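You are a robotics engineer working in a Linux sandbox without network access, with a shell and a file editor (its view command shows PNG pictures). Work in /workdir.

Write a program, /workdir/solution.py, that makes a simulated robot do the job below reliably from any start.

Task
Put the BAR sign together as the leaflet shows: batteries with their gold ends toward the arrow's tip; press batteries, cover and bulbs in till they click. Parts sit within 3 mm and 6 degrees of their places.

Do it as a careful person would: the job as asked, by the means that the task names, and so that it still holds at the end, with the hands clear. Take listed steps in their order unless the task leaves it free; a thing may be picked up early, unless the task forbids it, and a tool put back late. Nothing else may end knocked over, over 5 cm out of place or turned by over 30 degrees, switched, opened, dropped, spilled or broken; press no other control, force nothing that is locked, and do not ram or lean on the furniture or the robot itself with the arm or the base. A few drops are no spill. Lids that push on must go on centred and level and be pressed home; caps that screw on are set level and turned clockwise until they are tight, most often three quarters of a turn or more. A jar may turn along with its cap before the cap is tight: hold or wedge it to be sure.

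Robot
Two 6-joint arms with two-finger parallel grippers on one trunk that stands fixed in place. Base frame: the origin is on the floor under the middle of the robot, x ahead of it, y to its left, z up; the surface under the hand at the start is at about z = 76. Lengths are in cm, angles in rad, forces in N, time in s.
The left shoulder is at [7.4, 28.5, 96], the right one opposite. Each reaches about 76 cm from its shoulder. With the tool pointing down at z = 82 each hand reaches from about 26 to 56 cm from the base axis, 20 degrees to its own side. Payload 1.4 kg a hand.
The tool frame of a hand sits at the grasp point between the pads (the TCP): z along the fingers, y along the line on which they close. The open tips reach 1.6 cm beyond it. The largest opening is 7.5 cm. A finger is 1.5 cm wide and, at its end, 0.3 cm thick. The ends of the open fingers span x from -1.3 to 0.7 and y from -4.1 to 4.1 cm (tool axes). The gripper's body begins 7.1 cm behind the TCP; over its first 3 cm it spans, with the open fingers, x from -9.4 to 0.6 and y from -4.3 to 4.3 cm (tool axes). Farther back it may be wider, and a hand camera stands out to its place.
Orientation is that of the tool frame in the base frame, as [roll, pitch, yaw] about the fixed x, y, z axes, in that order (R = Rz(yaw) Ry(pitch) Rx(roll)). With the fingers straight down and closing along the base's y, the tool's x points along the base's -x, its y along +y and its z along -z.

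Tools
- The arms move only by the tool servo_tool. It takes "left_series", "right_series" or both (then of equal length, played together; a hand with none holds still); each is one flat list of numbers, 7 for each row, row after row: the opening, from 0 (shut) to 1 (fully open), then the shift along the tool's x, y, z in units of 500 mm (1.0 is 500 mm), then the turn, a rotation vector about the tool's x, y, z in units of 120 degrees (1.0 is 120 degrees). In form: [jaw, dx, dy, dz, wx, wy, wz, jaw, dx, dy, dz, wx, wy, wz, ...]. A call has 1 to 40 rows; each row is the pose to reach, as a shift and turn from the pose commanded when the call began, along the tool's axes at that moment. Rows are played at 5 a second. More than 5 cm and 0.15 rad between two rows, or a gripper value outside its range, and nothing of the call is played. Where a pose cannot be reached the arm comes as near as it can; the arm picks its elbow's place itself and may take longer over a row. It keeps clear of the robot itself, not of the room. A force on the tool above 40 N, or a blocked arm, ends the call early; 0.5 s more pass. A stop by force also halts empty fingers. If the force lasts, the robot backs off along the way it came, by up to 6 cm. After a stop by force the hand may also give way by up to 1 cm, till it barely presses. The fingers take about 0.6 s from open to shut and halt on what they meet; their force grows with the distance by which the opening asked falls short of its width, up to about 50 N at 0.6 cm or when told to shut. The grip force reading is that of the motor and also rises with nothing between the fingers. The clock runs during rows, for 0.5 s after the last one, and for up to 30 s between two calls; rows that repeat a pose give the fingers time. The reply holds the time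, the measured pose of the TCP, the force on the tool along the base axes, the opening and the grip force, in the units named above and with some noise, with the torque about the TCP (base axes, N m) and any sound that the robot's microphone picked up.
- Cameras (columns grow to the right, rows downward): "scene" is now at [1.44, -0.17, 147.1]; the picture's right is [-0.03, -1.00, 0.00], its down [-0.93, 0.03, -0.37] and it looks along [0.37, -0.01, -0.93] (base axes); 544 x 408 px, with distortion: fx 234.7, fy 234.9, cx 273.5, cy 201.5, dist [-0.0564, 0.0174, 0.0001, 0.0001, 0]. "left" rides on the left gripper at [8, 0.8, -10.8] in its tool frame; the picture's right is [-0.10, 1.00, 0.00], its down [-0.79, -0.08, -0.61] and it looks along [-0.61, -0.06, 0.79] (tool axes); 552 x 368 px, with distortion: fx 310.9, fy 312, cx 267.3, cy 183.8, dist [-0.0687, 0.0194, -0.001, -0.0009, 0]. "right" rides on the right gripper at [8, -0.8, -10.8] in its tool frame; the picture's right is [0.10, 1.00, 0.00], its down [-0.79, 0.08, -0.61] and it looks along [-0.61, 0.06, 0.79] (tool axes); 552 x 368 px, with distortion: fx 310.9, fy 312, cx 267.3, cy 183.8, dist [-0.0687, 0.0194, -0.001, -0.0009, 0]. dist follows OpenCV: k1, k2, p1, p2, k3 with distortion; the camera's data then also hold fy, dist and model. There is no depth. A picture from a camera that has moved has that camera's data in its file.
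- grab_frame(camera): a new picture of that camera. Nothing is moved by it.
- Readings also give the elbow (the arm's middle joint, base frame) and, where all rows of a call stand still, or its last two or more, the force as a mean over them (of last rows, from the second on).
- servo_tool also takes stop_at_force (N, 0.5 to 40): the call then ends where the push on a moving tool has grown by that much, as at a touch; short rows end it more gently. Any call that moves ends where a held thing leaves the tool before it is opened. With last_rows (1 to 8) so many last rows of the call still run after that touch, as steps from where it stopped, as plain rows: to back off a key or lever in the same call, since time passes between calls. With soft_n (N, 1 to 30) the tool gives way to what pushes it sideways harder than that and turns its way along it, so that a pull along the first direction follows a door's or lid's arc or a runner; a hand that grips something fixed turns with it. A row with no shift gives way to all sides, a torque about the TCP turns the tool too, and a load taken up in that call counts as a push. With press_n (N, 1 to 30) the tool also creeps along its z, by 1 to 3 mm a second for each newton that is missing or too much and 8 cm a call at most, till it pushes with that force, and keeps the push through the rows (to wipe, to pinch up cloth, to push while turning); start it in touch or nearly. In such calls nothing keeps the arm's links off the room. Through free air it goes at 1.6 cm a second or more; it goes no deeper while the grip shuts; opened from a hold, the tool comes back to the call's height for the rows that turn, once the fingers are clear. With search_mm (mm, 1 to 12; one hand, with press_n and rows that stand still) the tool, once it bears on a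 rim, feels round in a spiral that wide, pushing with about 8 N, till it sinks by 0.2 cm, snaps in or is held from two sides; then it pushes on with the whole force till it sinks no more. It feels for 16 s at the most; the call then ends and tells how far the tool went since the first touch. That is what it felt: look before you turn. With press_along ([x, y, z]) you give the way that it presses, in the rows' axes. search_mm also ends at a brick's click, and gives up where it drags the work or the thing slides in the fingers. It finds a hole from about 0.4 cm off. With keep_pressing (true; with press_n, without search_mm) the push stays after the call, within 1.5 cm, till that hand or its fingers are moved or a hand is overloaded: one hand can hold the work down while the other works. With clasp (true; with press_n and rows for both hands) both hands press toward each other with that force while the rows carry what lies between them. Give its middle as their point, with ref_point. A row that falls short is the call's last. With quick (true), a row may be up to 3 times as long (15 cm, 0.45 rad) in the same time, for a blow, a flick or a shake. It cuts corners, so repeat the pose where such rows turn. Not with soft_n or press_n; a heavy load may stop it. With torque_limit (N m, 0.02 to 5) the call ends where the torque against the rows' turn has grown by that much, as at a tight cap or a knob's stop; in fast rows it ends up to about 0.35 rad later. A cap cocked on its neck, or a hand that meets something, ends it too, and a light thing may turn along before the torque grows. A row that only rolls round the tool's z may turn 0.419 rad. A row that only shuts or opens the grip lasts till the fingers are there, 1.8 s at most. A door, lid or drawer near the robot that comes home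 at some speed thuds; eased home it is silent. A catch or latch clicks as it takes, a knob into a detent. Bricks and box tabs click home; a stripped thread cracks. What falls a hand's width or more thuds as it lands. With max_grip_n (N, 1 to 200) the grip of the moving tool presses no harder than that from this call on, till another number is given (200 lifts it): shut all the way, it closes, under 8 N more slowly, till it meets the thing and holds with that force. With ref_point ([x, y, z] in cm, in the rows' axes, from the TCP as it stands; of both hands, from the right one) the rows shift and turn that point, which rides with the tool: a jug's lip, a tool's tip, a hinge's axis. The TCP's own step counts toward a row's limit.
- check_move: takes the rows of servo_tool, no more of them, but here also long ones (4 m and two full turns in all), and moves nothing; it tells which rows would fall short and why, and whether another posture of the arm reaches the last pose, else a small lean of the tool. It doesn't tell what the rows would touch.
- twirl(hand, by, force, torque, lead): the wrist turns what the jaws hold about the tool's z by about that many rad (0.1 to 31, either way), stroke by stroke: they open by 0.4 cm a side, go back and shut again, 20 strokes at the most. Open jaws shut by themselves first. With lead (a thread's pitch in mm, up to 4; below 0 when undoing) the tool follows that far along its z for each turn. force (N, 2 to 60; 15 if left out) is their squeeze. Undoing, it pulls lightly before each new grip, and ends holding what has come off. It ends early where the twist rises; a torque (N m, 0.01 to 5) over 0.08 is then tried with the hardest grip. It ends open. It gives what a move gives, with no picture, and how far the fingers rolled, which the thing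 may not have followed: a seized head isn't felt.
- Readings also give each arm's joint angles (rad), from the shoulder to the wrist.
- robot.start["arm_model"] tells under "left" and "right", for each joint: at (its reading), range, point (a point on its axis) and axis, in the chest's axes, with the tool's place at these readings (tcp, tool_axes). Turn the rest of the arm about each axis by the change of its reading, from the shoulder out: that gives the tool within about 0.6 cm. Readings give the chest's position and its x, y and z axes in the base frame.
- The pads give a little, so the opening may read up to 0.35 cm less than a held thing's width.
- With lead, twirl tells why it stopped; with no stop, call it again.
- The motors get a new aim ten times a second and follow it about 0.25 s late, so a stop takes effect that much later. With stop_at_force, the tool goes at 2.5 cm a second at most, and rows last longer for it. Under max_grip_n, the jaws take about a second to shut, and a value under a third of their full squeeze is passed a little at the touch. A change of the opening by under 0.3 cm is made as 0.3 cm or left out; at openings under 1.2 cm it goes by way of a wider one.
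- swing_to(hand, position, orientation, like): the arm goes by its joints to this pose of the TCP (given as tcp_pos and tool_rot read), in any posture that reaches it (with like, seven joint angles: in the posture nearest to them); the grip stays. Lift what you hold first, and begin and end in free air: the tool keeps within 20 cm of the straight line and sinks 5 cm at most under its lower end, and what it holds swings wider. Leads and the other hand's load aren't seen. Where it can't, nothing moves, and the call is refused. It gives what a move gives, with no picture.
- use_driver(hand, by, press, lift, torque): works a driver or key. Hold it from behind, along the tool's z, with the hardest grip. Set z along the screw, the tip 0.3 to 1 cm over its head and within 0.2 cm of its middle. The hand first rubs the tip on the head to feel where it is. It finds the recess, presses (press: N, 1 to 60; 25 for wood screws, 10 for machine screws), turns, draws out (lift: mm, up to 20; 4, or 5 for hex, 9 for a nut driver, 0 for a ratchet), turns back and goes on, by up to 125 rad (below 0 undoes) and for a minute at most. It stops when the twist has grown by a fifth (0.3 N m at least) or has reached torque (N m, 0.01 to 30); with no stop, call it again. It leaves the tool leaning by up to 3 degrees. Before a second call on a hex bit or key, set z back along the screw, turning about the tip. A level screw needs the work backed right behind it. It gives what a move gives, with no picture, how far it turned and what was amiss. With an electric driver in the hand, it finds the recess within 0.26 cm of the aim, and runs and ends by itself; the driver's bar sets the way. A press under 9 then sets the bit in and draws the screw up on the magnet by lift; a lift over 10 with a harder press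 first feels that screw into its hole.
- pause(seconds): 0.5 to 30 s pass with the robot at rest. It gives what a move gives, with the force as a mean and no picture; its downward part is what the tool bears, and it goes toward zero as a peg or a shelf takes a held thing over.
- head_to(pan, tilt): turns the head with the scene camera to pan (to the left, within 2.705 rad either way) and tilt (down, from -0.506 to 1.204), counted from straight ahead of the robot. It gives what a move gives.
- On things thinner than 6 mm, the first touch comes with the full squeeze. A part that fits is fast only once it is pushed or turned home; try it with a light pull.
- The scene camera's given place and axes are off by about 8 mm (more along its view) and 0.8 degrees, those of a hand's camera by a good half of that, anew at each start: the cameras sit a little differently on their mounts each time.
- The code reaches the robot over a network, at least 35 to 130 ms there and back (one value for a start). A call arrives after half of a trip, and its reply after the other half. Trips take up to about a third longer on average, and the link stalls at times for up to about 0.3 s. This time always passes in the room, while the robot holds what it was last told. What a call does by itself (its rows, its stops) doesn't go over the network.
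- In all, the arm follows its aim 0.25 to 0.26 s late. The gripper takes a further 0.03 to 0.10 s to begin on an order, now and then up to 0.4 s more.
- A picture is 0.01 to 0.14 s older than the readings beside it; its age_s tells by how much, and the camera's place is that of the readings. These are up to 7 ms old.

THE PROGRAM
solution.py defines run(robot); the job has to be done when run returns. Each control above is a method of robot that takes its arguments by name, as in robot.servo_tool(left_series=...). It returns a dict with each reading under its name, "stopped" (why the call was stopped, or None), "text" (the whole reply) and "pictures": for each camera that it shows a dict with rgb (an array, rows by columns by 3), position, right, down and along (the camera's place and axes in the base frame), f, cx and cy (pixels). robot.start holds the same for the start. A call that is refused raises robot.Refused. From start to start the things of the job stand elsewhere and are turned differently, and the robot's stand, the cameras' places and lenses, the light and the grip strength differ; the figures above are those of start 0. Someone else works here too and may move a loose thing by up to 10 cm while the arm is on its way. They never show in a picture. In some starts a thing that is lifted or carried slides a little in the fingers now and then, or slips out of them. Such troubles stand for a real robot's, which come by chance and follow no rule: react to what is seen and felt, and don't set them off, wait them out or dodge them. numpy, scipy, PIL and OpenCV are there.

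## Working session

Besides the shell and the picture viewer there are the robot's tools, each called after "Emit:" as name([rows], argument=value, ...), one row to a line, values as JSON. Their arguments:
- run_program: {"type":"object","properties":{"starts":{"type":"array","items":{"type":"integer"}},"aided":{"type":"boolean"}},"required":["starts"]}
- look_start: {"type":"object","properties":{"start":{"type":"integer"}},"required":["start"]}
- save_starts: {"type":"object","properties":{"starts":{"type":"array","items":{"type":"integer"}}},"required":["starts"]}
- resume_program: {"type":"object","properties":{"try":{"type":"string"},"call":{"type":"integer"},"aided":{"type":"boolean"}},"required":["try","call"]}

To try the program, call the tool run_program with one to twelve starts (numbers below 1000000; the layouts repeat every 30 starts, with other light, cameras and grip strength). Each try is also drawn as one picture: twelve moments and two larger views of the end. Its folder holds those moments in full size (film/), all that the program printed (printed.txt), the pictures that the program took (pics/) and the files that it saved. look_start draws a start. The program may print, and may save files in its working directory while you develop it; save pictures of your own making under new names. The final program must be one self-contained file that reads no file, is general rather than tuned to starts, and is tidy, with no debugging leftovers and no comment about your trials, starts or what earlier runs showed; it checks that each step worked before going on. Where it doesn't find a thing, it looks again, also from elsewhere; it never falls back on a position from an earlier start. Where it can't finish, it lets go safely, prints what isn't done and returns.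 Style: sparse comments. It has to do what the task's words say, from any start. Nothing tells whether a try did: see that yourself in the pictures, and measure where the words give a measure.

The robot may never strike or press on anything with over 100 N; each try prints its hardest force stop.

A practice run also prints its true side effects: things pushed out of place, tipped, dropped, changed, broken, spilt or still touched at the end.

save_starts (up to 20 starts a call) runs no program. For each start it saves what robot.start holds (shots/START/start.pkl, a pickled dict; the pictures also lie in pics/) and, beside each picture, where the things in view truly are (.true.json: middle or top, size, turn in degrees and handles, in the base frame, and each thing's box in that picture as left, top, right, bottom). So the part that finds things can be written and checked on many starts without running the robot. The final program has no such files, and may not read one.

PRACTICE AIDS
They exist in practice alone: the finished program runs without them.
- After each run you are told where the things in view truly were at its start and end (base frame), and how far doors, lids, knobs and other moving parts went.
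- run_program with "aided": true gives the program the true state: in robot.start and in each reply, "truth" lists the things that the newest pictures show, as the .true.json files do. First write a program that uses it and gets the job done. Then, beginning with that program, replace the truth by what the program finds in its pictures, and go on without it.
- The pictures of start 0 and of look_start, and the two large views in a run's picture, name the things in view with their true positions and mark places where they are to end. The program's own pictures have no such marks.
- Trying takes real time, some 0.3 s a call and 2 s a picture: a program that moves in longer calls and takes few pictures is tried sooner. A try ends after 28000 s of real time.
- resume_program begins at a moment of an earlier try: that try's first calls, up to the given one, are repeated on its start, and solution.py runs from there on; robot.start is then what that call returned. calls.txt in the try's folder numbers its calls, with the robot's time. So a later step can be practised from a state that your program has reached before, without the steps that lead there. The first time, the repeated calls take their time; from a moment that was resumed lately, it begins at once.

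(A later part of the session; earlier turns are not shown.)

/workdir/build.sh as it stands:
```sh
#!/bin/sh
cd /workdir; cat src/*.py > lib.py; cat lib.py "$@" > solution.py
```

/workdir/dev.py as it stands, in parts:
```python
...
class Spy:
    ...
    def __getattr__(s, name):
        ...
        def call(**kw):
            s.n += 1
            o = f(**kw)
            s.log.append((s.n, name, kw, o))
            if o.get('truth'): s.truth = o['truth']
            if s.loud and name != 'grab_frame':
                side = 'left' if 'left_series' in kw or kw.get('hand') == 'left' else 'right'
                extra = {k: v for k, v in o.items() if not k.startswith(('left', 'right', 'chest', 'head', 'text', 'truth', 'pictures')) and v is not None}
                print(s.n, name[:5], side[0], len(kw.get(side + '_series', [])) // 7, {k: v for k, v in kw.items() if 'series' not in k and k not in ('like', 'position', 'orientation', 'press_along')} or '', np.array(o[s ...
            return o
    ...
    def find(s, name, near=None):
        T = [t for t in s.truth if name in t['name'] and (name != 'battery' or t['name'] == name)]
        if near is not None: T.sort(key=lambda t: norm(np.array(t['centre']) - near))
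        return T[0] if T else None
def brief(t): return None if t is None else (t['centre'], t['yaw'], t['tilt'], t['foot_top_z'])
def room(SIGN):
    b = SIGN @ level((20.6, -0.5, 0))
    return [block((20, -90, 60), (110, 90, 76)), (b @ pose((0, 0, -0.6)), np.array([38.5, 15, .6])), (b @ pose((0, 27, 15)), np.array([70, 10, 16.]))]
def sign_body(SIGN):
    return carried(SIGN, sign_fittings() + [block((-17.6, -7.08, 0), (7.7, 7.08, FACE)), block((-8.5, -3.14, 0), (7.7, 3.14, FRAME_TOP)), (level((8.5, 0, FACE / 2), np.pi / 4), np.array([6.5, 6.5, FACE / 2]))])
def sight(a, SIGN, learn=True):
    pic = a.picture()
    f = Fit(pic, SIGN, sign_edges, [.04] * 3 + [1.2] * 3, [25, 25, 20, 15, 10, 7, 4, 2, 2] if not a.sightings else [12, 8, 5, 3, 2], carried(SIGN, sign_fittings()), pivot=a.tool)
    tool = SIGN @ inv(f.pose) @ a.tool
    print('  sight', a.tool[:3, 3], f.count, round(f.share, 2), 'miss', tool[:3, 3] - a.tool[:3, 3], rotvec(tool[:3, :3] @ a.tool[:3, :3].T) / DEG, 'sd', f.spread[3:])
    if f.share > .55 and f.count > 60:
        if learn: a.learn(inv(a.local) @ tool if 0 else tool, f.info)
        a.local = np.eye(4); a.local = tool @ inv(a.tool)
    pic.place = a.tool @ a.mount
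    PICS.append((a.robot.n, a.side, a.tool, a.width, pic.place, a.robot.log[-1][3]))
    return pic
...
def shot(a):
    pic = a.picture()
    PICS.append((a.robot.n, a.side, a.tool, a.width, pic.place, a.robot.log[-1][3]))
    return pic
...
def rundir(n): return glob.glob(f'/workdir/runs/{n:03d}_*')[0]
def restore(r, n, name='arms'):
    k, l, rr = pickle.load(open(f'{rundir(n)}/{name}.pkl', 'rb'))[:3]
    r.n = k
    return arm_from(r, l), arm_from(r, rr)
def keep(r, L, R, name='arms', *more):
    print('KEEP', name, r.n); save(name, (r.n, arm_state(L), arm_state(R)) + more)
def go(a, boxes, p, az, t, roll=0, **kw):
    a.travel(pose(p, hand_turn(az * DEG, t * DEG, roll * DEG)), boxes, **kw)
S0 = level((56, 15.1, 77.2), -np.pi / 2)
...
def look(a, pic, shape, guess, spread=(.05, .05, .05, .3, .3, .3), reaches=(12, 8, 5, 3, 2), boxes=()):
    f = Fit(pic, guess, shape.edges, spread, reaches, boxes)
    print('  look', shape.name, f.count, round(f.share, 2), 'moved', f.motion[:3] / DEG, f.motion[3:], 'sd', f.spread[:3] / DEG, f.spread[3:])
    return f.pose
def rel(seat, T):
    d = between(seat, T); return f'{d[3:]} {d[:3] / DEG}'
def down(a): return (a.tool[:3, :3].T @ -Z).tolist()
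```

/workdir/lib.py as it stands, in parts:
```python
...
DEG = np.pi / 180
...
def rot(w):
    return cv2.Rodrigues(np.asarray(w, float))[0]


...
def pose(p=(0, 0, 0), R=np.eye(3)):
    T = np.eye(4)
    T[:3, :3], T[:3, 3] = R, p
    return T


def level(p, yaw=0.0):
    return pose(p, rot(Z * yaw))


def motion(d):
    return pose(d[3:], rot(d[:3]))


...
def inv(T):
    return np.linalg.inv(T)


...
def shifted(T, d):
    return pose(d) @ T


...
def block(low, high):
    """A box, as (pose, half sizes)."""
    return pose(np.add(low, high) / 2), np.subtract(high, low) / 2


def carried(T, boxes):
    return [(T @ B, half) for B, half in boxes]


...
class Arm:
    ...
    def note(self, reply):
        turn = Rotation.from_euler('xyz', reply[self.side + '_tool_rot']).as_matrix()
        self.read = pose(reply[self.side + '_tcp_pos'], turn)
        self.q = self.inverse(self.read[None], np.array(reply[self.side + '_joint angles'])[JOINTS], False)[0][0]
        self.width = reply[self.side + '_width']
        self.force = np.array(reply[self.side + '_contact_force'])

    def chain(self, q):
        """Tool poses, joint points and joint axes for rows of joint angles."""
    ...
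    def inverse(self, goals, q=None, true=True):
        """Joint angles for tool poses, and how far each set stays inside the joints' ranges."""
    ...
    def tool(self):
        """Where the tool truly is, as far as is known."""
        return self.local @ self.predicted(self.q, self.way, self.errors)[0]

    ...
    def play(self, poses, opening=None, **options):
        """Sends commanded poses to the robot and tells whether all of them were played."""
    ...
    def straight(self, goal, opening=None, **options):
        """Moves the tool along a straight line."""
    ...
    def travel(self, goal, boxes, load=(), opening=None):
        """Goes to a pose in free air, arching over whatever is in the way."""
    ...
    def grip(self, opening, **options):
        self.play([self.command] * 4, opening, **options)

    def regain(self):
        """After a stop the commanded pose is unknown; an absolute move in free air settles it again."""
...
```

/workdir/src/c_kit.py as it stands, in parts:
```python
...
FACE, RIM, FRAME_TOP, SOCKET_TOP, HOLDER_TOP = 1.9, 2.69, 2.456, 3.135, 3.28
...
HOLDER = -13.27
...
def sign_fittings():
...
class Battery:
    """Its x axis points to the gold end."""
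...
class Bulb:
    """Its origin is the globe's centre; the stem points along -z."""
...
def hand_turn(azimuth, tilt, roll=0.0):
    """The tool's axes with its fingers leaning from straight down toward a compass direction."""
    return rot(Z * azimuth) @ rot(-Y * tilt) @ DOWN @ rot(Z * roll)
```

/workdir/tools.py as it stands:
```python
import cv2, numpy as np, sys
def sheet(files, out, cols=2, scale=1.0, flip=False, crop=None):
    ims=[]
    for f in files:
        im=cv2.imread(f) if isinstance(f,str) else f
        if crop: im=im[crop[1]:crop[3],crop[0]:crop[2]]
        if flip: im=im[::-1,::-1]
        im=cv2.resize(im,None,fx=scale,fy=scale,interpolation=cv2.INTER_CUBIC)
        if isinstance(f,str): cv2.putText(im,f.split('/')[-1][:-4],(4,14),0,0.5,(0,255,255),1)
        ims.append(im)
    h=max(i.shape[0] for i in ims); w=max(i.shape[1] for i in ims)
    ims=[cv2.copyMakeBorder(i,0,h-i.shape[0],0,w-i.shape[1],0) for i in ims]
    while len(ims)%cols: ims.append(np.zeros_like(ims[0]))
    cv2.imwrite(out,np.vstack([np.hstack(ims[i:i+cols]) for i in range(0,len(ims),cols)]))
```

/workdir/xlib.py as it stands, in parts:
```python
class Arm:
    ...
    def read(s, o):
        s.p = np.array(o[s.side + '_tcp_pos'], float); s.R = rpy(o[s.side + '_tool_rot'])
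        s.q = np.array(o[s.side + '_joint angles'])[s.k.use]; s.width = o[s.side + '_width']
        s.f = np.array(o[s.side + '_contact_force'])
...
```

```bash
cd /workdir && python3 -c "
from view import *
for n,name,kw,o in pickle.load(open('runs/010_start0/log.pkl','rb')):
    if n in (88,90,92,94,95): print(n,{k:v for k,v in o.items() if not k.startswith(('right','chest','head','text','truth','pict')) and 'elbow' not in k})
"; tail -12 runs/010_start0/calls.txt; ls runs/010_start0/film
```

```text
88 {'stopped': None, 't': 159.9, 'left_tcp_pos': [57.48, 28.01, 81.6], 'left_tool_rot': [-3.124, 0.134, -1.6], 'left_contact_force': [3.6, 0.2, 3.9], 'left_mean force': [2.7, 0.46, 3.38], 'left_ft_torque': [0.05, 0.01, 0.04], 'left_width': 1.34, 'left_gripper_force': 22.0, 'left_joint angles': [-0.003, 1.131, 0.0, 0.728, 1.262, 1.705, 1.536], "left joints allow a turn about the tool's z of": [0.349, -0.349]}
90 {'stopped': 'stopped in row 10 (left hand): it sank and bears again, or is held from two sides; the commanded pose is now the measured one', 't': 171.7, 'left_tcp_pos': [57.27, 28.17, 81.17], 'left_tool_rot': [-3.117, 0.136, -1.6], 'left_contact_force': [-8.2, -0.4, -1.6], 'left_mean force': [-2.96, 0.84, 9.23], 'left_ft_torque': [-0.04, 0.06, -0.05], 'left_width': 1.34, 'left_gripper_force': 21.7, 'left_joint angles': [-0.005, 1.105, 0.0, 0.796, 1.211, 1.707, 1.531], "left joints allow a turn about the tool's z of": [0.349, -0.524], 'the left tool went since the first touch': [-0.14, 0.0, -0.45], 'heard': 'snap', 'stopped in row 10 (left hand)': 'it sank and bears again, or is held from two sides; the commanded pose is now the measured one'}
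92 {'stopped': None, 't': 174.5, 'left_tcp_pos': [57.37, 28.08, 80.81], 'left_tool_rot': [-3.108, 0.136, -1.602], 'left_contact_force': [3.1, 0.4, 16.2], 'left_mean force': [2.5, 0.6, 12.63], 'left_ft_torque': [0.2, 0.16, 0.13], 'left_width': 1.34, 'left_gripper_force': 22.3, 'left_joint angles': [-0.003, 1.098, 0.0, 0.822, 1.183, 1.707, 1.531], "left joints allow a turn about the tool's z of": [0.524, -0.349]}
94 {'stopped': None, 't': 177.5, 'left_tcp_pos': [57.29, 28.2, 81.15], 'left_tool_rot': [-3.107, 0.136, -1.601], 'left_contact_force': [0.6, -1.2, -0.3], 'left_mean force': [1.92, 0.14, 0.23], 'left_ft_torque': [0.02, -0.01, 0.0], 'left_width': 2.13, 'left_gripper_force': 0.1, 'left_joint angles': [-0.005, 1.087, 0.0, 0.827, 1.185, 1.707, 1.531], "left joints allow a turn about the tool's z of": [0.524, -0.524]}
95 {'stopped': None, 't': 178.7, 'left_tcp_pos': [57.32, 28.03, 81.08], 'left_tool_rot': [-3.105, 0.135, -1.604], 'left_contact_force': [-6.4, 0.0, 3.8], 'left_ft_torque': [0.01, 0.11, 0.0], 'left_width': 2.13, 'left_gripper_force': 0.4, 'left_joint angles': [-0.003, 1.089, 0.0, 0.829, 1.182, 1.705, 1.529], "left joints allow a turn about the tool's z of": [0.524, -0.349]}
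85 155.7 s grab_frame
86 157.0 s servo_tool
87 157.2 s grab_frame
88 159.9 s servo_tool
89 160.0 s grab_frame
90 171.7 s servo_tool
91 171.8 s grab_frame
92 174.5 s servo_tool
93 174.7 s grab_frame
94 177.5 s servo_tool
95 178.7 s servo_tool
96 178.9 s grab_frame
00_37s.png
01_55s.png
02_61s.png
03_74s.png
04_86s.png
05_92s.png
06_105s.png
07_115s.png
08_130s.png
09_147s.png
10_156s.png
11_179s.png
```

View /workdir/v/a.png

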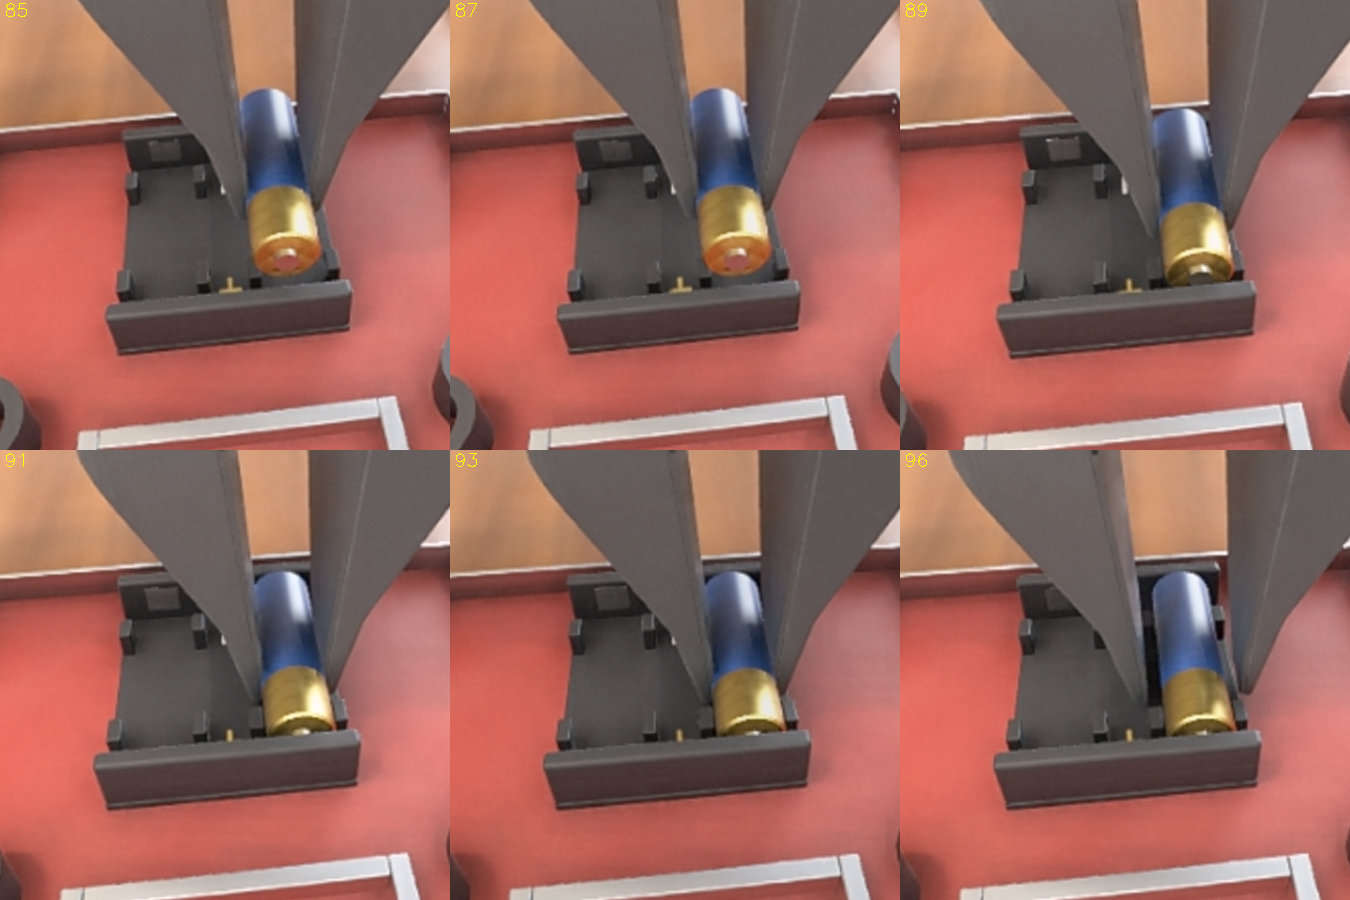

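```bash
cd /workdir
cat > x.py <<'E'
def main(r):
    L, R = restore(r, 10)
    L.astray = True; L.regain(); L.local = np.eye(4)
    L.straight(shifted(L.tool, Z * 3))
    boxes = room(S0) + sign_body(S0)
    B, shape = pose((38.9, 25.5, 77.4), rot(Z * np.pi) @ rot(Y * 19 * DEG)), Battery()
    for az, t in ((np.pi, 0), (0, 0)):
        G = pose((0, 0, 0), hand_turn(az, t * DEG)) @ pose((0.1, 0, -1.0))
        if L.inverse((B @ G)[None])[1][0] > 0: break
    L.travel(shifted(B @ G, Z * 2.5), boxes, opening=4)
    B = look(L, shot(L), shape, B, (.001, .05, .1, .5, .5, .15))
    L.straight(B @ G); L.grip(0, max_grip_n=25)
    L.straight(shifted(L.tool, Z * 4))
    held = inv(L.tool) @ look(L, shot(L), shape, L.tool @ inv(G), (.001, .05, .03, .3, .05, .3))
    seat = S0 @ pose((HOLDER, -1.49, 2.78))
    L.travel(shifted(seat @ inv(held), Z * 2.5), boxes)
    def see(learn=False):
        nonlocal held
        pic = sight(L, S0, learn); held = inv(L.tool) @ look(L, pic, shape, L.tool @ held, (.001, .05, .03, .3, .05, .3)); print('  rel', rel(seat, L.tool @ held), brief(r.find('battery', seat[:3, 3])), brief(r.find('sign')))
    see(); L.straight(shifted(seat @ inv(held), Z * 1.5 + (0.1, 0.2, 0))); see()
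    keep(r, L, R, 'hover', held)
    L.play([L.command] * 10, press_n=25, press_along=down(L), search_mm=4); see()
    L.grip(2.1); L.straight(shifted(L.tool, Z * 3)); see()
    keep(r, L, R)
    go(L, boxes, (46.5, 22, 80), 0, 0, 90, opening=0); sight(L, S0, False)
    L.straight(pose((48, 22, 80), L.tool[:3, :3]))
    T = L.command
    for d in (1, 2, 3, 0):
        L.play([shifted(T, X * d)] * 4); sight(L, S0, False); print(brief(r.find('sign')), brief(r.find('board')), r.log[-2][3].get('left_mean force'))
E
./build.sh dev.py x.py
```

```text
(no output)
```

Emit:
resume_program(try="runs/010_start0", call=96, aided=true)

```text
start 0: the program ran to its end; ended at 224 s after 30 calls; force stops 0; side effects: marquee arrow is still touched; picture: runs/011_start0/film.png
truly, at the start (base frame, cm): cream letter tile middle [55.3, -35.4, 78.2], turned -96.0 degrees; yellow letter tile middle [55.9, -28.0, 78.2], turned 111.0 degrees; teal letter tile middle [62.1, -19.5, 78.2], turned -81.0 degrees; yellow globe bulb middle [43.9, -21.5, 79.9], turned -90.0 degrees; yellow globe bulb middle [49.7, -21.5, 79.9], turned -90.0 degrees; white globe bulb middle [43.9, -33.5, 79.9], turned -90.0 degrees; white globe bulb middle [49.7, -33.5, 79.9], turned -90.0 degrees; yellow globe bulb middle [49.7, -27.5, 79.9], turned -90.0 degrees; yellow globe bulb middle [49.7, -39.5, 79.9], turned -90.0 degrees; white globe bulb middle [43.9, -39.5, 79.9], turned -90.0 degrees; yellow globe bulb middle [43.9, -27.5, 79.9], turned -90.0 degrees; battery middle [34.9, 18.8, 76.7], turned 135.0 degrees; battery middle [38.9, 25.5, 77.4], turned -179.0 degrees; battery cover middle [66.0, -41.2, 78.2], turned 9.0 degrees; blunt pencil middle [42.5, -65.1,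 76.4], turned -91.0 degrees; blunt pencil middle [44.7, -65.1, 76.4], turned -90.0 degrees
truly, at the end (base frame, cm): cream letter tile middle [55.3, -35.4, 78.2], turned -96.0 degrees; yellow letter tile middle [55.9, -28.0, 78.2], turned 111.0 degrees; teal letter tile middle [62.1, -19.5, 78.2], turned -81.0 degrees; yellow globe bulb middle [47.3, -9.8, 79.2], turned -70.0 degrees; yellow globe bulb middle [49.7, -21.5, 79.9], turned -90.0 degrees; white globe bulb middle [43.9, -33.5, 79.9], turned -90.0 degrees; white globe bulb middle [49.7, -33.5, 79.9], turned -90.0 degrees; yellow globe bulb middle [49.7, -27.5, 79.9], turned -90.0 degrees; yellow globe bulb middle [49.7, -39.5, 79.9], turned -90.0 degrees; white globe bulb middle [43.9, -39.5, 79.9], turned -90.0 degrees; yellow globe bulb middle [43.9, -27.5, 79.9], turned -90.0 degrees; battery middle [57.4, 28.4, 79.9], turned -90.0 degrees; battery middle [54.4, 28.4, 79.9], turned -90.0 degrees; battery cover middle [66.0, -41.2, 78.2], turned 9.0 degrees; arrow sign middle [56.0, 14.8, 78.8], turned -90.0 degrees; green project board middle [55.5, -5.5, 77.5], turned -90.0 degrees
truly, parts that move: top right desk drawer slides from 0 (shut) to 297 (open) mm: 0 at the start, 0 to 0 on the way, 0 at the end; stapler arm turns from 0 (shut) to 12 (open) degrees: -0 at the start, -0 to -0 on the way, -0 at the end
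or is held from two sides; the commanded pose is now the measured one'}
  sight [54.48 28.25 80.87] 135 0.94 miss [0.02 0.15 0.  ] [ 0.01 -0.07  0.27] sd [0.01 0.01 0.01]
  look battery 22 0.81 moved [ 0.    0.64 -0.06] [ 0.14 -0.    0.17] sd [0.06 0.75 0.65] [0.06 0.02 0.08]
  rel [0.02 0.02 0.02] [ 0.   -0.2  -0.03] ([54.4, 28.4, 79.9], -90.0, 0, [79.2, 80.6]) ([55.9, 14.8, 78.8], -90.0, 0, [77.2, 80.5])
111 servo l 4  [54.25 28.41 81.13] F [1.3 0.8 1.4] w 2.13 0.0 {'t': 204.3}
112 servo l 3  [54.32 28.48 83.76] F [-0.4  0.3 -0.7] w 2.13 0.0 {'t': 205.5}
  sight [54.49 28.5  83.45] 140 0.97 miss [-0.02 -0.1   0.02] [ 0.    0.1  -0.14] sd [0.01 0.01 0.01]
  look battery 24 0.39 moved [ 0.    0.41 -0.18] [-0.07  0.01 -0.21] sd [0.06 2.55 0.49] [0.06 0.01 0.14]
  rel [-0.05  0.    2.41] [-0.32  0.23 -0.08] ([54.4, 28.4, 79.9], -90.0, 0, [79.2, 80.6]) ([55.9, 14.8, 78.8], -90.0, 0, [77.2, 80.5])
KEEP arms 113
114 swing l 0 {'hand': 'left'} [54.31 28.45 83.72] F [-3.4 -0.2 -1.2] w 2.13 0.1 {'t': 206.6}
115 servo l 40  [44.73 22.63 82.17] F [-7.6  2.8  1.1] w 0.0 0.2 {'t': 215.2}
116 servo l 3  [46.98 21.79 79.97] F [-3.1  0.8  0.9] w 0.0 0.5 {'t': 216.5}
  sight [46.74 21.96 80.03] 166 1.0 miss [ 0.24 -0.03  0.09] [-0.04 -0.33 -0.25] sd [0.02 0.01 0.04]
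118 servo l 2  [48.1  22.15 79.91] F [ 6.1 -1.7 -1.3] w 0.0 0.6 {'t': 217.9}
119 servo l 4  [48.54 22.22 79.91] F [-4.2  1.4  0.1] w 0.0 0.5 {'t': 219.3}
  sight [48.54 22.19 80.07] 158 0.97 miss [-0.11 -0.05 -0.03] [ 0.02  0.23 -0.06] sd [0.02 0.01 0.03]
([55.9, 14.8, 78.8], -90.0, 0, [77.2, 80.5]) ([55.5, -5.5, 77.5], -90.0, 0, [76.0, 79.0]) [-6.58, 1.16, 0.85]
121 servo l 4  [48.58 22.25 79.92] F [-6.   0.1  0.6] w 0.0 0.2 {'t': 220.9}
  sight [48.47 22.16 80.05] 151 0.98 miss [-0.04 -0.02  0.01] [ 0.08  0.04 -0.02] sd [0.02 0.01 0.03]
([55.9, 14.8, 78.8], -90.0, 0, [77.2, 80.5]) ([55.5, -5.5, 77.5], -90.0, 0, [76.0, 79.0]) [-7.7, 1.22, 1.63]
123 servo l 4  [48.6  22.26 79.9 ] F [-7.9 -0.1  0.8] w 0.0 0.3 {'t': 222.5}
  sight [48.45 22.15 80.05] 147 0.99 miss [-0.02 -0.01  0.03] [0.02 0.   0.03] sd [0.02 0.01 0.03]
([56.0, 14.8, 78.8], -90.0, 0, [77.2, 80.5]) ([55.5, -5.5, 77.5], -90.0, 0, [76.0, 79.0]) [-8.99, 0.74, 1.84]
125 servo l 4  [48.6  22.24 79.85] F [-1.4 -0.9  5.2] w 0.0 0.9 {'t': 224.1}
  sight [48.43 22.12 80.01] 160 0.97 miss [-0.01  0.01 -0.02] [-0.04  0.04 -0.  ] sd [0.02 0.01 0.03]
([56.0, 14.8, 78.8], -90.0, 0, [77.2, 80.5]) ([55.5, -5.5, 77.5], -90.0, 0, [76.0, 79.0]) [1.42, -1.56, 4.02]
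```

```bash
cd /workdir && sed -n 14,24p runs/011_start0/printed.txt | cut -c1-330; cat > x.py <<'E'
def main(r):
    L, R = restore(r, 11)
    r.n = 126; L.note(pickle.load(open(rundir(11) + '/log.pkl', 'rb'))[-2][3]); r.loud = False
    def step(d, n=3, ramp=1, **kw):
        rows = [np.r_[0, L.read[:3, :3].T @ d * min(1, (i + 1) / ramp) / 50, 0, 0, 0] for i in range(ramp + n)]
        o = r.servo_tool(left_series=np.ravel(rows).tolist(), **kw); L.note(o)
        print(np.array(d), kw, L.read[:3, 3], 'F', o['left_contact_force'], o.get('left_mean force'), o['left_ft_torque'], np.round(o['left_tool_rot'], 3), o['stopped'], o['t'])
    for i in range(6): step(-.5 * X)
    step(-2 * X)
    print('down')
    for i in range(10): step(-.5 * Z)
    for i in range(9): step(.5 * Z)
    print('long')
    step(-4 * Z, 4, 8); o = r.pause(seconds=2); print(o['left_tcp_pos'], o['left_contact_force'])
    for i in range(5): step(Z)
    print('side')
    step(7 * X, 4, 14); sight(L, S0, False); print(brief(r.find('sign')), brief(r.find('board')))
    for i in range(5): step(-X)
    sight(L, S0, False); print(brief(r.find('sign')), brief(r.find('board')))
E
./build.sh dev.py x.py
```

```text
  sight [54.56 28.53 82.48] 138 0.95 miss [ 0.01 -0.01 -0.01] [0.05 0.09 0.1 ] sd [0.01 0.01 0.01]
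  look battery 25 1.0 moved [-0.    0.07 -0.14] [-0.02  0.   -0.02] sd [0.06 0.72 0.64] [0.05 0.02 0.07]
  rel [-0.25  0.09  1.45] [-0.03  0.06 -0.19] ([54.5, 28.5, 81.5], -90.0, 1, [80.8, 82.2]) ([55.9, 14.8, 78.8], -90.0, 0, [77.2, 80.5])
KEEP hover 108
109 servo l 10 {'press_n': 25, 'search_mm': 4} [54.33 28.37 81.11] F [ 1.2  0.1 -1.4] w 1.34 21.8 {'stopped': 'stopped in row 10 (left hand): it sank and bears again, or is held from two sides; the commanded pose is now the measured one', 't': 202.4, 'the left tool went since the first touch': [-0.01, 0.01, -0.49], 'heard': 'sna
  sight [54.48 28.25 80.87] 135 0.94 miss [0.02 0.15 0.  ] [ 0.01 -0.07  0.27] sd [0.01 0.01 0.01]
  look battery 22 0.81 moved [ 0.    0.64 -0.06] [ 0.14 -0.    0.17] sd [0.06 0.75 0.65] [0.06 0.02 0.08]
  rel [0.02 0.02 0.02] [ 0.   -0.2  -0.03] ([54.4, 28.4, 79.9], -90.0, 0, [79.2, 80.6]) ([55.9, 14.8, 78.8], -90.0, 0, [77.2, 80.5])
111 servo l 4  [54.25 28.41 81.13] F [1.3 0.8 1.4] w 2.13 0.0 {'t': 204.3}
112 servo l 3  [54.32 28.48 83.76] F [-0.4  0.3 -0.7] w 2.13 0.0 {'t': 205.5}
  sight [54.49 28.5  83.45] 140 0.97 miss [-0.02 -0.1   0.02] [ 0.    0.1  -0.14] sd [0.01 0.01 0.01]
```

Emit:
resume_program(try="runs/011_start0", call=126, aided=true)

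```text
start 0: the program ran to its end; ended at 286 s after 41 calls; force stops 0; side effects: none; picture: runs/012_start0/film.png
truly, at the start (base frame, cm): cream letter tile middle [55.3, -35.4, 78.2], turned -96.0 degrees; yellow letter tile middle [55.9, -28.0, 78.2], turned 111.0 degrees; teal letter tile middle [62.1, -19.5, 78.2], turned -81.0 degrees; yellow globe bulb middle [43.9, -21.5, 79.9], turned -90.0 degrees; yellow globe bulb middle [49.7, -21.5, 79.9], turned -90.0 degrees; white globe bulb middle [43.9, -33.5, 79.9], turned -90.0 degrees; white globe bulb middle [49.7, -33.5, 79.9], turned -90.0 degrees; yellow globe bulb middle [49.7, -27.5, 79.9], turned -90.0 degrees; yellow globe bulb middle [49.7, -39.5, 79.9], turned -90.0 degrees; white globe bulb middle [43.9, -39.5, 79.9], turned -90.0 degrees; yellow globe bulb middle [43.9, -27.5, 79.9], turned -90.0 degrees; battery middle [34.9, 18.8, 76.7], turned 135.0 degrees; battery middle [38.9, 25.5, 77.4], turned -179.0 degrees; battery cover middle [66.0, -41.2, 78.2], turned 9.0 degrees; blunt pencil middle [42.5, -65.1, 76.4], turned -91.0 degrees; blunt pencil middle [44.7, -65.1, 76.4], turned -90.0 degrees
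truly, at the end (base frame, cm): cream letter tile middle [55.3, -35.4, 78.2], turned -96.0 degrees; yellow letter tile middle [55.9, -28.0, 78.2], turned 111.0 degrees; teal letter tile middle [62.1, -19.5, 78.2], turned -81.0 degrees; yellow globe bulb middle [47.3, -9.8, 79.2], turned -70.0 degrees; yellow globe bulb middle [49.7, -21.5, 79.9], turned -90.0 degrees; white globe bulb middle [43.9, -33.5, 79.9], turned -90.0 degrees; white globe bulb middle [49.7, -33.5, 79.9], turned -90.0 degrees; yellow globe bulb middle [49.7, -27.5, 79.9], turned -90.0 degrees; yellow globe bulb middle [49.7, -39.5, 79.9], turned -90.0 degrees; white globe bulb middle [43.9, -39.5, 79.9], turned -90.0 degrees; yellow globe bulb middle [43.9, -27.5, 79.9], turned -90.0 degrees; battery middle [57.5, 28.4, 79.9], turned -90.0 degrees; battery middle [54.5, 28.4, 79.9], turned -90.0 degrees; battery cover middle [66.0, -41.2, 78.2], turned 9.0 degrees; arrow sign middle [56.0, 14.8, 78.8], turned -90.0 degrees; green project board middle [55.5, -5.5, 77.5], turned -90.0 degrees
1.67, -1.23, 8.02] [0.02, 0.05, 0.02] [3.02 0.02 1.54] None 255.6
[0.  0.  0.5] {} [45.83 22.2  78.63] F [-0.3, -1.4, 6.7] [-0.54, -1.29, 5.61] [0.04, 0.0, -0.02] [3.02 0.03 1.54] None 257.0
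[0.  0.  0.5] {} [45.83 22.2  78.66] F [0.2, -2.3, 4.1] [-0.4, -1.52, 3.14] [0.04, -0.04, 0.04] [3.02 0.03 1.54] None 258.5
[0.  0.  0.5] {} [45.8  22.16 78.69] F [1.3, -1.1, 1.4] [1.2, -1.27, 0.29] [0.07, -0.01, 0.03] [3.02 0.03 1.54] None 259.9
[0.  0.  0.5] {} [45.71 22.21 78.72] F [-0.1, 0.1, 0.1] [-0.34, -0.62, -1.59] [0.03, -0.09, 0.05] [3.03 0.03 1.54] None 261.3
long
[-0. -0. -4.] {} [45.73 22.21 78.46] F [-7.1, -0.4, 19.1] [-7.16, -0.04, 18.73] [-0.18, 0.13, -0.08] [3.02 0.03 1.54] None 264.3
[45.73, 22.21, 78.46] [-6.8, -0.5, 18.3]
[0. 0. 1.] {} [45.73 22.2  78.52] F [-4.1, 0.3, 12.8] [-5.14, -0.52, 13.44] [-0.07, 0.09, -0.02] [3.02 0.03 1.54] None 268.4
[0. 0. 1.] {} [45.72 22.21 78.57] F [-2.7, -1.0, 8.6] [-2.66, -1.07, 8.31] [0.04, 0.03, -0.02] [3.02 0.03 1.54] None 269.8
[0. 0. 1.] {} [45.71 22.19 78.64] F [-2.3, -1.1, 5.1] [-1.85, -1.16, 3.38] [0.06, -0.06, 0.02] [3.02 0.03 1.54] None 271.2
[0. 0. 1.] {} [45.74 22.21 78.73] F [-1.5, 0.0, -0.7] [-0.92, -0.06, -1.19] [0.05, -0.08, 0.02] [3.03 0.04 1.54] None 272.7
[0. 0. 1.] {} [45.42 22.45 79.41] F [-0.4, -0.4, -1.1] [-0.19, -0.31, -2.13] [0.04, -0.02, 0.03] [3.04 0.03 1.54] None 274.1
side
[7. 0. 0.] {} [48.73 22.38 80.06] F [-8.9, -0.4, 2.8] [-10.43, 0.33, 3.74] [0.05, -0.08, -0.05] [-3.11  0.03  1.55] None 278.3
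  sight [48.61 22.51 80.08] 144 0.98 miss [-0.14 -0.3   0.16] [-0.24  0.36 -0.12] sd [0.02 0.01 0.03]
([56.0, 14.8, 78.8], -90.0, 0, [77.2, 80.5]) ([55.5, -5.5, 77.5], -90.0, 0, [76.0, 79.0])
[-1. -0. -0.] {} [48.7  22.36 80.06] F [-1.1, -1.3, 4.2] [0.68, -1.8, 4.92] [-0.02, 0.11, 0.0] [-3.13  0.04  1.55] None 279.9
[-1. -0. -0.] {} [48.66 22.35 80.01] F [-0.5, -0.9, 5.2] [1.34, -1.63, 4.51] [-0.12, 0.04, 0.0] [3.12 0.04 1.55] None 281.4
[-1. -0. -0.] {} [48.54 22.3  79.54] F [1.1, -0.7, 1.2] [3.23, -1.24, 1.57] [-0.06, 0.11, 0.01] [3.08 0.05 1.55] None 282.8
[-1. -0. -0.] {} [48.37 22.26 79.25] F [1.9, -1.2, -0.9] [5.19, -0.97, -1.08] [-0.08, 0.09, 0.0] [3.05 0.05 1.55] None 284.2
[-1. -0. -0.] {} [47.48 22.32 79.24] F [2.4, -0.4, -1.1] [4.51, -0.66, -1.0] [-0.04, 0.04, -0.01] [3.05 0.05 1.54] None 285.7
  sight [47.19 22.19 79.4 ] 172 0.99 miss [ 0.2   0.25 -0.09] [-0.02 -0.36  0.21] sd [0.02 0.01 0.03]
([56.0, 14.8, 78.8], -90.0, 0, [77.2, 80.5]) ([55.5, -5.5, 77.5], -90.0, 0, [76.0, 79.0])
```

```bash
cd /workdir && cat runs/012_start0/printed.txt | cut -c1-250
```

```text
[-0.5 -0.  -0. ] {} [48.58 22.2  79.79] F [-0.8, -1.2, 4.6] [2.31, -1.58, 3.42] [-0.1, 0.02, -0.08] [3.1  0.04 1.55] None 225.7
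[-0.5 -0.  -0. ] {} [48.5  22.16 79.53] F [1.3, -0.7, 2.2] [1.94, -0.97, 2.14] [-0.08, 0.01, -0.04] [3.08 0.05 1.55] None 227.1
[-0.5 -0.  -0. ] {} [48.44 22.15 79.26] F [1.9, 0.2, 0.4] [3.21, -0.87, 0.26] [-0.11, 0.1, -0.01] [3.07 0.05 1.55] None 228.6
[-0.5 -0.  -0. ] {} [48.32 22.08 79.14] F [2.9, -0.2, 0.8] [4.94, -1.0, -1.12] [-0.03, 0.07, -0.04] [3.05 0.05 1.54] None 230.0
[-0.5 -0.  -0. ] {} [48.02 22.09 79.1 ] F [2.1, -1.4, -1.0] [3.77, -0.52, -1.22] [-0.06, 0.02, -0.04] [3.05 0.05 1.54] None 231.4
[-0.5 -0.  -0. ] {} [47.51 22.17 79.08] F [2.9, -0.4, -1.5] [4.35, -0.41, -1.33] [-0.05, 0.03, -0.04] [3.05 0.05 1.54] None 232.8
[-2. -0. -0.] {} [45.54 22.16 79.18] F [2.7, -0.8, -1.2] [3.95, -0.54, -1.01] [-0.02, 0.04, -0.02] [3.05 0.05 1.54] None 234.2
down
[-0.  -0.  -0.5] {} [45.61 22.14 78.99] F [1.7, -0.9, 1.1] [1.41, -0.08, 0.41] [-0.02, 0.02, -0.01] [3.04 0.05 1.54] None 235.7
[-0.  -0.  -0.5] {} [45.8  22.07 78.73] F [0.6, 0.9, 1.5] [0.34, 0.12, 1.52] [-0.05, 0.05, 0.0] [3.03 0.05 1.54] None 237.1
[-0.  -0.  -0.5] {} [45.79 22.08 78.69] F [-0.5, 1.0, 3.4] [-0.33, 0.6, 4.24] [-0.01, 0.11, -0.02] [3.03 0.05 1.54] None 238.5
[-0.  -0.  -0.5] {} [45.79 22.1  78.64] F [-0.9, -0.3, 6.3] [-0.57, -0.14, 6.77] [-0.01, 0.11, -0.01] [3.03 0.05 1.54] None 239.9
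[-0.  -0.  -0.5] {} [45.8  22.14 78.6 ] F [-1.0, 0.2, 8.8] [-1.61, -0.27, 9.19] [0.0, 0.1, -0.07] [3.03 0.04 1.54] None 241.4
[-0.  -0.  -0.5] {} [45.8  22.18 78.54] F [-3.6, 0.7, 11.2] [-3.57, 0.37, 11.96] [-0.05, 0.08, -0.01] [3.02 0.04 1.54] None 242.8
[-0.  -0.  -0.5] {} [45.8  22.18 78.51] F [-2.4, -0.9, 13.5] [-2.62, -0.23, 14.07] [-0.1, 0.15, -0.08] [3.02 0.03 1.54] None 244.2
[-0.  -0.  -0.5] {} [45.83 22.18 78.48] F [-3.7, 0.9, 15.8] [-4.3, 0.18, 16.31] [-0.04, 0.13, -0.08] [3.02 0.03 1.54] None 245.6
[-0.  -0.  -0.5] {} [45.83 22.18 78.44] F [-5.4, -0.1, 18.8] [-5.72, 0.4, 19.26] [-0.12, 0.16, -0.07] [3.02 0.03 1.54] None 247.1
[-0.  -0.  -0.5] {} [45.83 22.18 78.42] F [-6.7, 0.0, 21.3] [-6.93, -0.2, 21.42] [-0.17, 0.17, -0.07] [3.02 0.02 1.54] None 248.5
[0.  0.  0.5] {} [45.83 22.18 78.45] F [-6.1, -0.5, 18.0] [-5.55, 0.05, 18.66] [-0.14, 0.12, -0.08] [3.02 0.02 1.54] None 249.9
[0.  0.  0.5] {} [45.82 22.17 78.47] F [-5.2, -0.5, 15.9] [-4.38, -0.33, 15.89] [-0.1, 0.09, -0.07] [3.02 0.02 1.54] None 251.4
[0.  0.  0.5] {} [45.82 22.17 78.51] F [-4.1, -0.6, 13.2] [-3.66, -0.67, 13.41] [-0.08, 0.1, -0.03] [3.02 0.02 1.54] None 252.8
[0.  0.  0.5] {} [45.81 22.17 78.56] F [-2.3, -0.6, 10.3] [-2.58, -0.91, 10.8] [-0.02, 0.09, -0.05] [3.02 0.02 1.54] None 254.2
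[0.  0.  0.5] {} [45.8  22.17 78.6 ] F [-1.0, -0.9, 8.8] [-1.67, -1.23, 8.02] [0.02, 0.05, 0.02] [3.02 0.02 1.54] None 255.6
[0.  0.  0.5] {} [45.83 22.2  78.63] F [-0.3, -1.4, 6.7] [-0.54, -1.29, 5.61] [0.04, 0.0, -0.02] [3.02 0.03 1.54] None 257.0
[0.  0.  0.5] {} [45.83 22.2  78.66] F [0.2, -2.3, 4.1] [-0.4, -1.52, 3.14] [0.04, -0.04, 0.04] [3.02 0.03 1.54] None 258.5
[0.  0.  0.5] {} [45.8  22.16 78.69] F [1.3, -1.1, 1.4] [1.2, -1.27, 0.29] [0.07, -0.01, 0.03] [3.02 0.03 1.54] None 259.9
[0.  0.  0.5] {} [45.71 22.21 78.72] F [-0.1, 0.1, 0.1] [-0.34, -0.62, -1.59] [0.03, -0.09, 0.05] [3.03 0.03 1.54] None 261.3
long
[-0. -0. -4.] {} [45.73 22.21 78.46] F [-7.1, -0.4, 19.1] [-7.16, -0.04, 18.73] [-0.18, 0.13, -0.08] [3.02 0.03 1.54] None 264.3
[45.73, 22.21, 78.46] [-6.8, -0.5, 18.3]
[0. 0. 1.] {} [45.73 22.2  78.52] F [-4.1, 0.3, 12.8] [-5.14, -0.52, 13.44] [-0.07, 0.09, -0.02] [3.02 0.03 1.54] None 268.4
[0. 0. 1.] {} [45.72 22.21 78.57] F [-2.7, -1.0, 8.6] [-2.66, -1.07, 8.31] [0.04, 0.03, -0.02] [3.02 0.03 1.54] None 269.8
[0. 0. 1.] {} [45.71 22.19 78.64] F [-2.3, -1.1, 5.1] [-1.85, -1.16, 3.38] [0.06, -0.06, 0.02] [3.02 0.03 1.54] None 271.2
[0. 0. 1.] {} [45.74 22.21 78.73] F [-1.5, 0.0, -0.7] [-0.92, -0.06, -1.19] [0.05, -0.08, 0.02] [3.03 0.04 1.54] None 272.7
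[0. 0. 1.] {} [45.42 22.45 79.41] F [-0.4, -0.4, -1.1] [-0.19, -0.31, -2.13] [0.04, -0.02, 0.03] [3.04 0.03 1.54] None 274.1
side
[7. 0. 0.] {} [48.73 22.38 80.06] F [-8.9, -0.4, 2.8] [-10.43, 0.33, 3.74] [0.05, -0.08, -0.05] [-3.11  0.03  1.55] None 278.3
  sight [48.61 22.51 80.08] 144 0.98 miss [-0.14 -0.3   0.16] [-0.24  0.36 -0.12] sd [0.02 0.01 0.03]
([56.0, 14.8, 78.8], -90.0, 0, [77.2, 80.5]) ([55.5, -5.5, 77.5], -90.0, 0, [76.0, 79.0])
[-1. -0. -0.] {} [48.7  22.36 80.06] F [-1.1, -1.3, 4.2] [0.68, -1.8, 4.92] [-0.02, 0.11, 0.0] [-3.13  0.04  1.55] None 279.9
[-1. -0. -0.] {} [48.66 22.35 80.01] F [-0.5, -0.9, 5.2] [1.34, -1.63, 4.51] [-0.12, 0.04, 0.0] [3.12 0.04 1.55] None 281.4
[-1. -0. -0.] {} [48.54 22.3  79.54] F [1.1, -0.7, 1.2] [3.23, -1.24, 1.57] [-0.06, 0.11, 0.01] [3.08 0.05 1.55] None 282.8
[-1. -0. -0.] {} [48.37 22.26 79.25] F [1.9, -1.2, -0.9] [5.19, -0.97, -1.08] [-0.08, 0.09, 0.0] [3.05 0.05 1.55] None 284.2
[-1. -0. -0.] {} [47.48 22.32 79.24] F [2.4, -0.4, -1.1] [4.51, -0.66, -1.0] [-0.04, 0.04, -0.01] [3.05 0.05 1.54] None 285.7
  sight [47.19 22.19 79.4 ] 172 0.99 miss [ 0.2   0.25 -0.09] [-0.02 -0.36  0.21] sd [0.02 0.01 0.03]
([56.0, 14.8, 78.8], -90.0, 0, [77.2, 80.5]) ([55.5, -5.5, 77.5], -90.0, 0, [76.0, 79.0])
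```

```bash
cd /workdir
cat > t3.py <<'E'
from view import *
class Fake:
    def __init__(s,n): s.start=pickle.load(open(f'shots/{n}/start.pkl','rb'))
a=Arm(Fake(0),'left'); print(a.points.round(1),a.axes.round(2),a.limits)
log=[e for e in pickle.load(open('runs/012_start0/log.pkl','rb')) if e[1]=='servo_tool']
a.note(log[6][3]); C=a.read; D=[];T=[]
for n,name,kw,o in log[7:]:
    row=np.array(kw['left_series'][-7:]); C=C@motion(np.r_[row[4:]*120*DEG,row[1:4]*50])
    a.note(o); qc=a.inverse(C[None],a.q,False)[0][0]
    P,pts,ax=a.chain(a.q[None]); F=np.array(o['left_mean force']); M=np.array(o['left_ft_torque'])
    tau=-(np.cross(ax[0],P[0,:3,3]-pts[0])@F/100+ax[0]@M)
    D.append(qc-a.q);T.append(tau)
D=np.array(D);T=np.array(T)
for j in range(6):
    A=np.c_[D[:,j],np.ones(len(D))]; x=np.linalg.lstsq(A,T[:,j],rcond=None)[0]; print(j,x,np.std(A@x-T[:,j]),np.ptp(D[:,j]))
E
python3 t3.py
```

```text
[[  6.   30.   91.9]
 [  7.4  28.5  96. ]
 [ 14.3  21.3 120.4]
 [ 31.5   3.1 123.4]
 [ 34.2   0.2 116. ]
 [ 31.5   3.1 112.5]] [[ 0.    0.   -1.  ]
 [ 0.73  0.69  0.  ]
 [ 0.73  0.69  0.  ]
 [ 0.73  0.69  0.  ]
 [ 0.69 -0.73  0.01]
 [-0.01  0.    1.  ]] [[-2.58  3.02]
 [-1.54  2.06]
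 [ 0.03  3.05]
 [-1.54  1.54]
 [ 0.03  3.11]
 [-2.06  2.06]]
0 [58.37  0.01] 0.13491829749213682 0.014368401042185397
1 [73.65 -0.38] 0.49411322948386033 0.099177310002873
2 [58.89  0.89] 0.6039983744460767 0.059879555888149305
3 [12.29  0.2 ] 0.5234189279929693 0.1429827833748214
4 [7.19 0.01] 0.15760466367778592 0.04358436196177329
5 [10.15  0.07] 0.09883546443290624 0.02567739052121576
```

```bash
cd /workdir
python3 - <<'E'
s=open('dev.py').read()
s=s.replace("if not k.startswith(('left', 'right', 'chest', 'head', 'text', 'truth', 'pictures')) and v is not None}","if not k.startswith(('left', 'right', 'chest', 'head', 'text', 'truth', 'pictures', 'stopped in')) and v is not None}\n                if extra.get('stopped'): extra['stopped'] = extra['stopped'].replace('; the commanded pose is now the measured one', ' [reset]')[18:]\n                if side + '_mean force' in o and 'press_n' in kw: extra['mean'] = o[side + '_mean force']")
s=s.replace("def sight(a, SIGN, learn=True):","def sight(a, SIGN, learn=True, extra=()):").replace("carried(SIGN, sign_fittings()), pivot","carried(SIGN, sign_fittings()) + list(extra), pivot")
open('dev.py','w').write(s)
E
cat > x.py <<'E'
def main(r):
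    L, R = restore(r, 9)
    boxes = room(S0) + sign_body(S0) + [block((41, -43, 77), (53, -18, 82))]
    shape = Bulb('yellow'); B = level((47.3, -9.8, 80.02), 25 * DEG)
    G = pose((0, 0, 0), hand_turn(0, 45 * DEG)) @ pose((0.2, 0, -0.6))
    R.travel(shifted(B @ G, Z * 3), boxes, opening=5)
    B = look(R, shot(R), shape, B, (.001, .001, .001, .5, .5, .2))
    R.straight(B @ G); B = look(R, shot(R), shape, B, (.001, .001, .001, .3, .3, .2))
    R.grip(0, max_grip_n=25)
    held = inv(R.tool) @ look(R, shot(R), shape, B, (.01, .02, .001, .3, .3, .3))
    R.straight(shifted(R.tool, Z * 3))
    seat = S0 @ level((15, 0, SOCKET_TOP + 1.77), 121 * DEG)
    R.travel(shifted(seat @ inv(held), Z * 2.5), boxes)
    def see(learn=False):
        nonlocal held
        pic = sight(R, S0, learn); held = inv(R.tool) @ look(R, pic, shape, R.tool @ held, (.01, .03, .001, .3, .05, .3)); print('  rel', rel(seat, R.tool @ held), brief(r.find('bulb', seat[:3, 3])), brief(r.find('sign')))
    see(True); R.straight(shifted(seat @ inv(held), Z * 1.35)); see()
    keep(r, L, R, 'hover', held)
    R.play([R.command] * 10, press_n=25, press_along=down(R), search_mm=4); see()
    R.grip(3.4); R.straight(R.tool @ pose((0, 0, -3))); see()
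    keep(r, L, R)
E
./build.sh dev.py x.py
```

```text
(no output)
```

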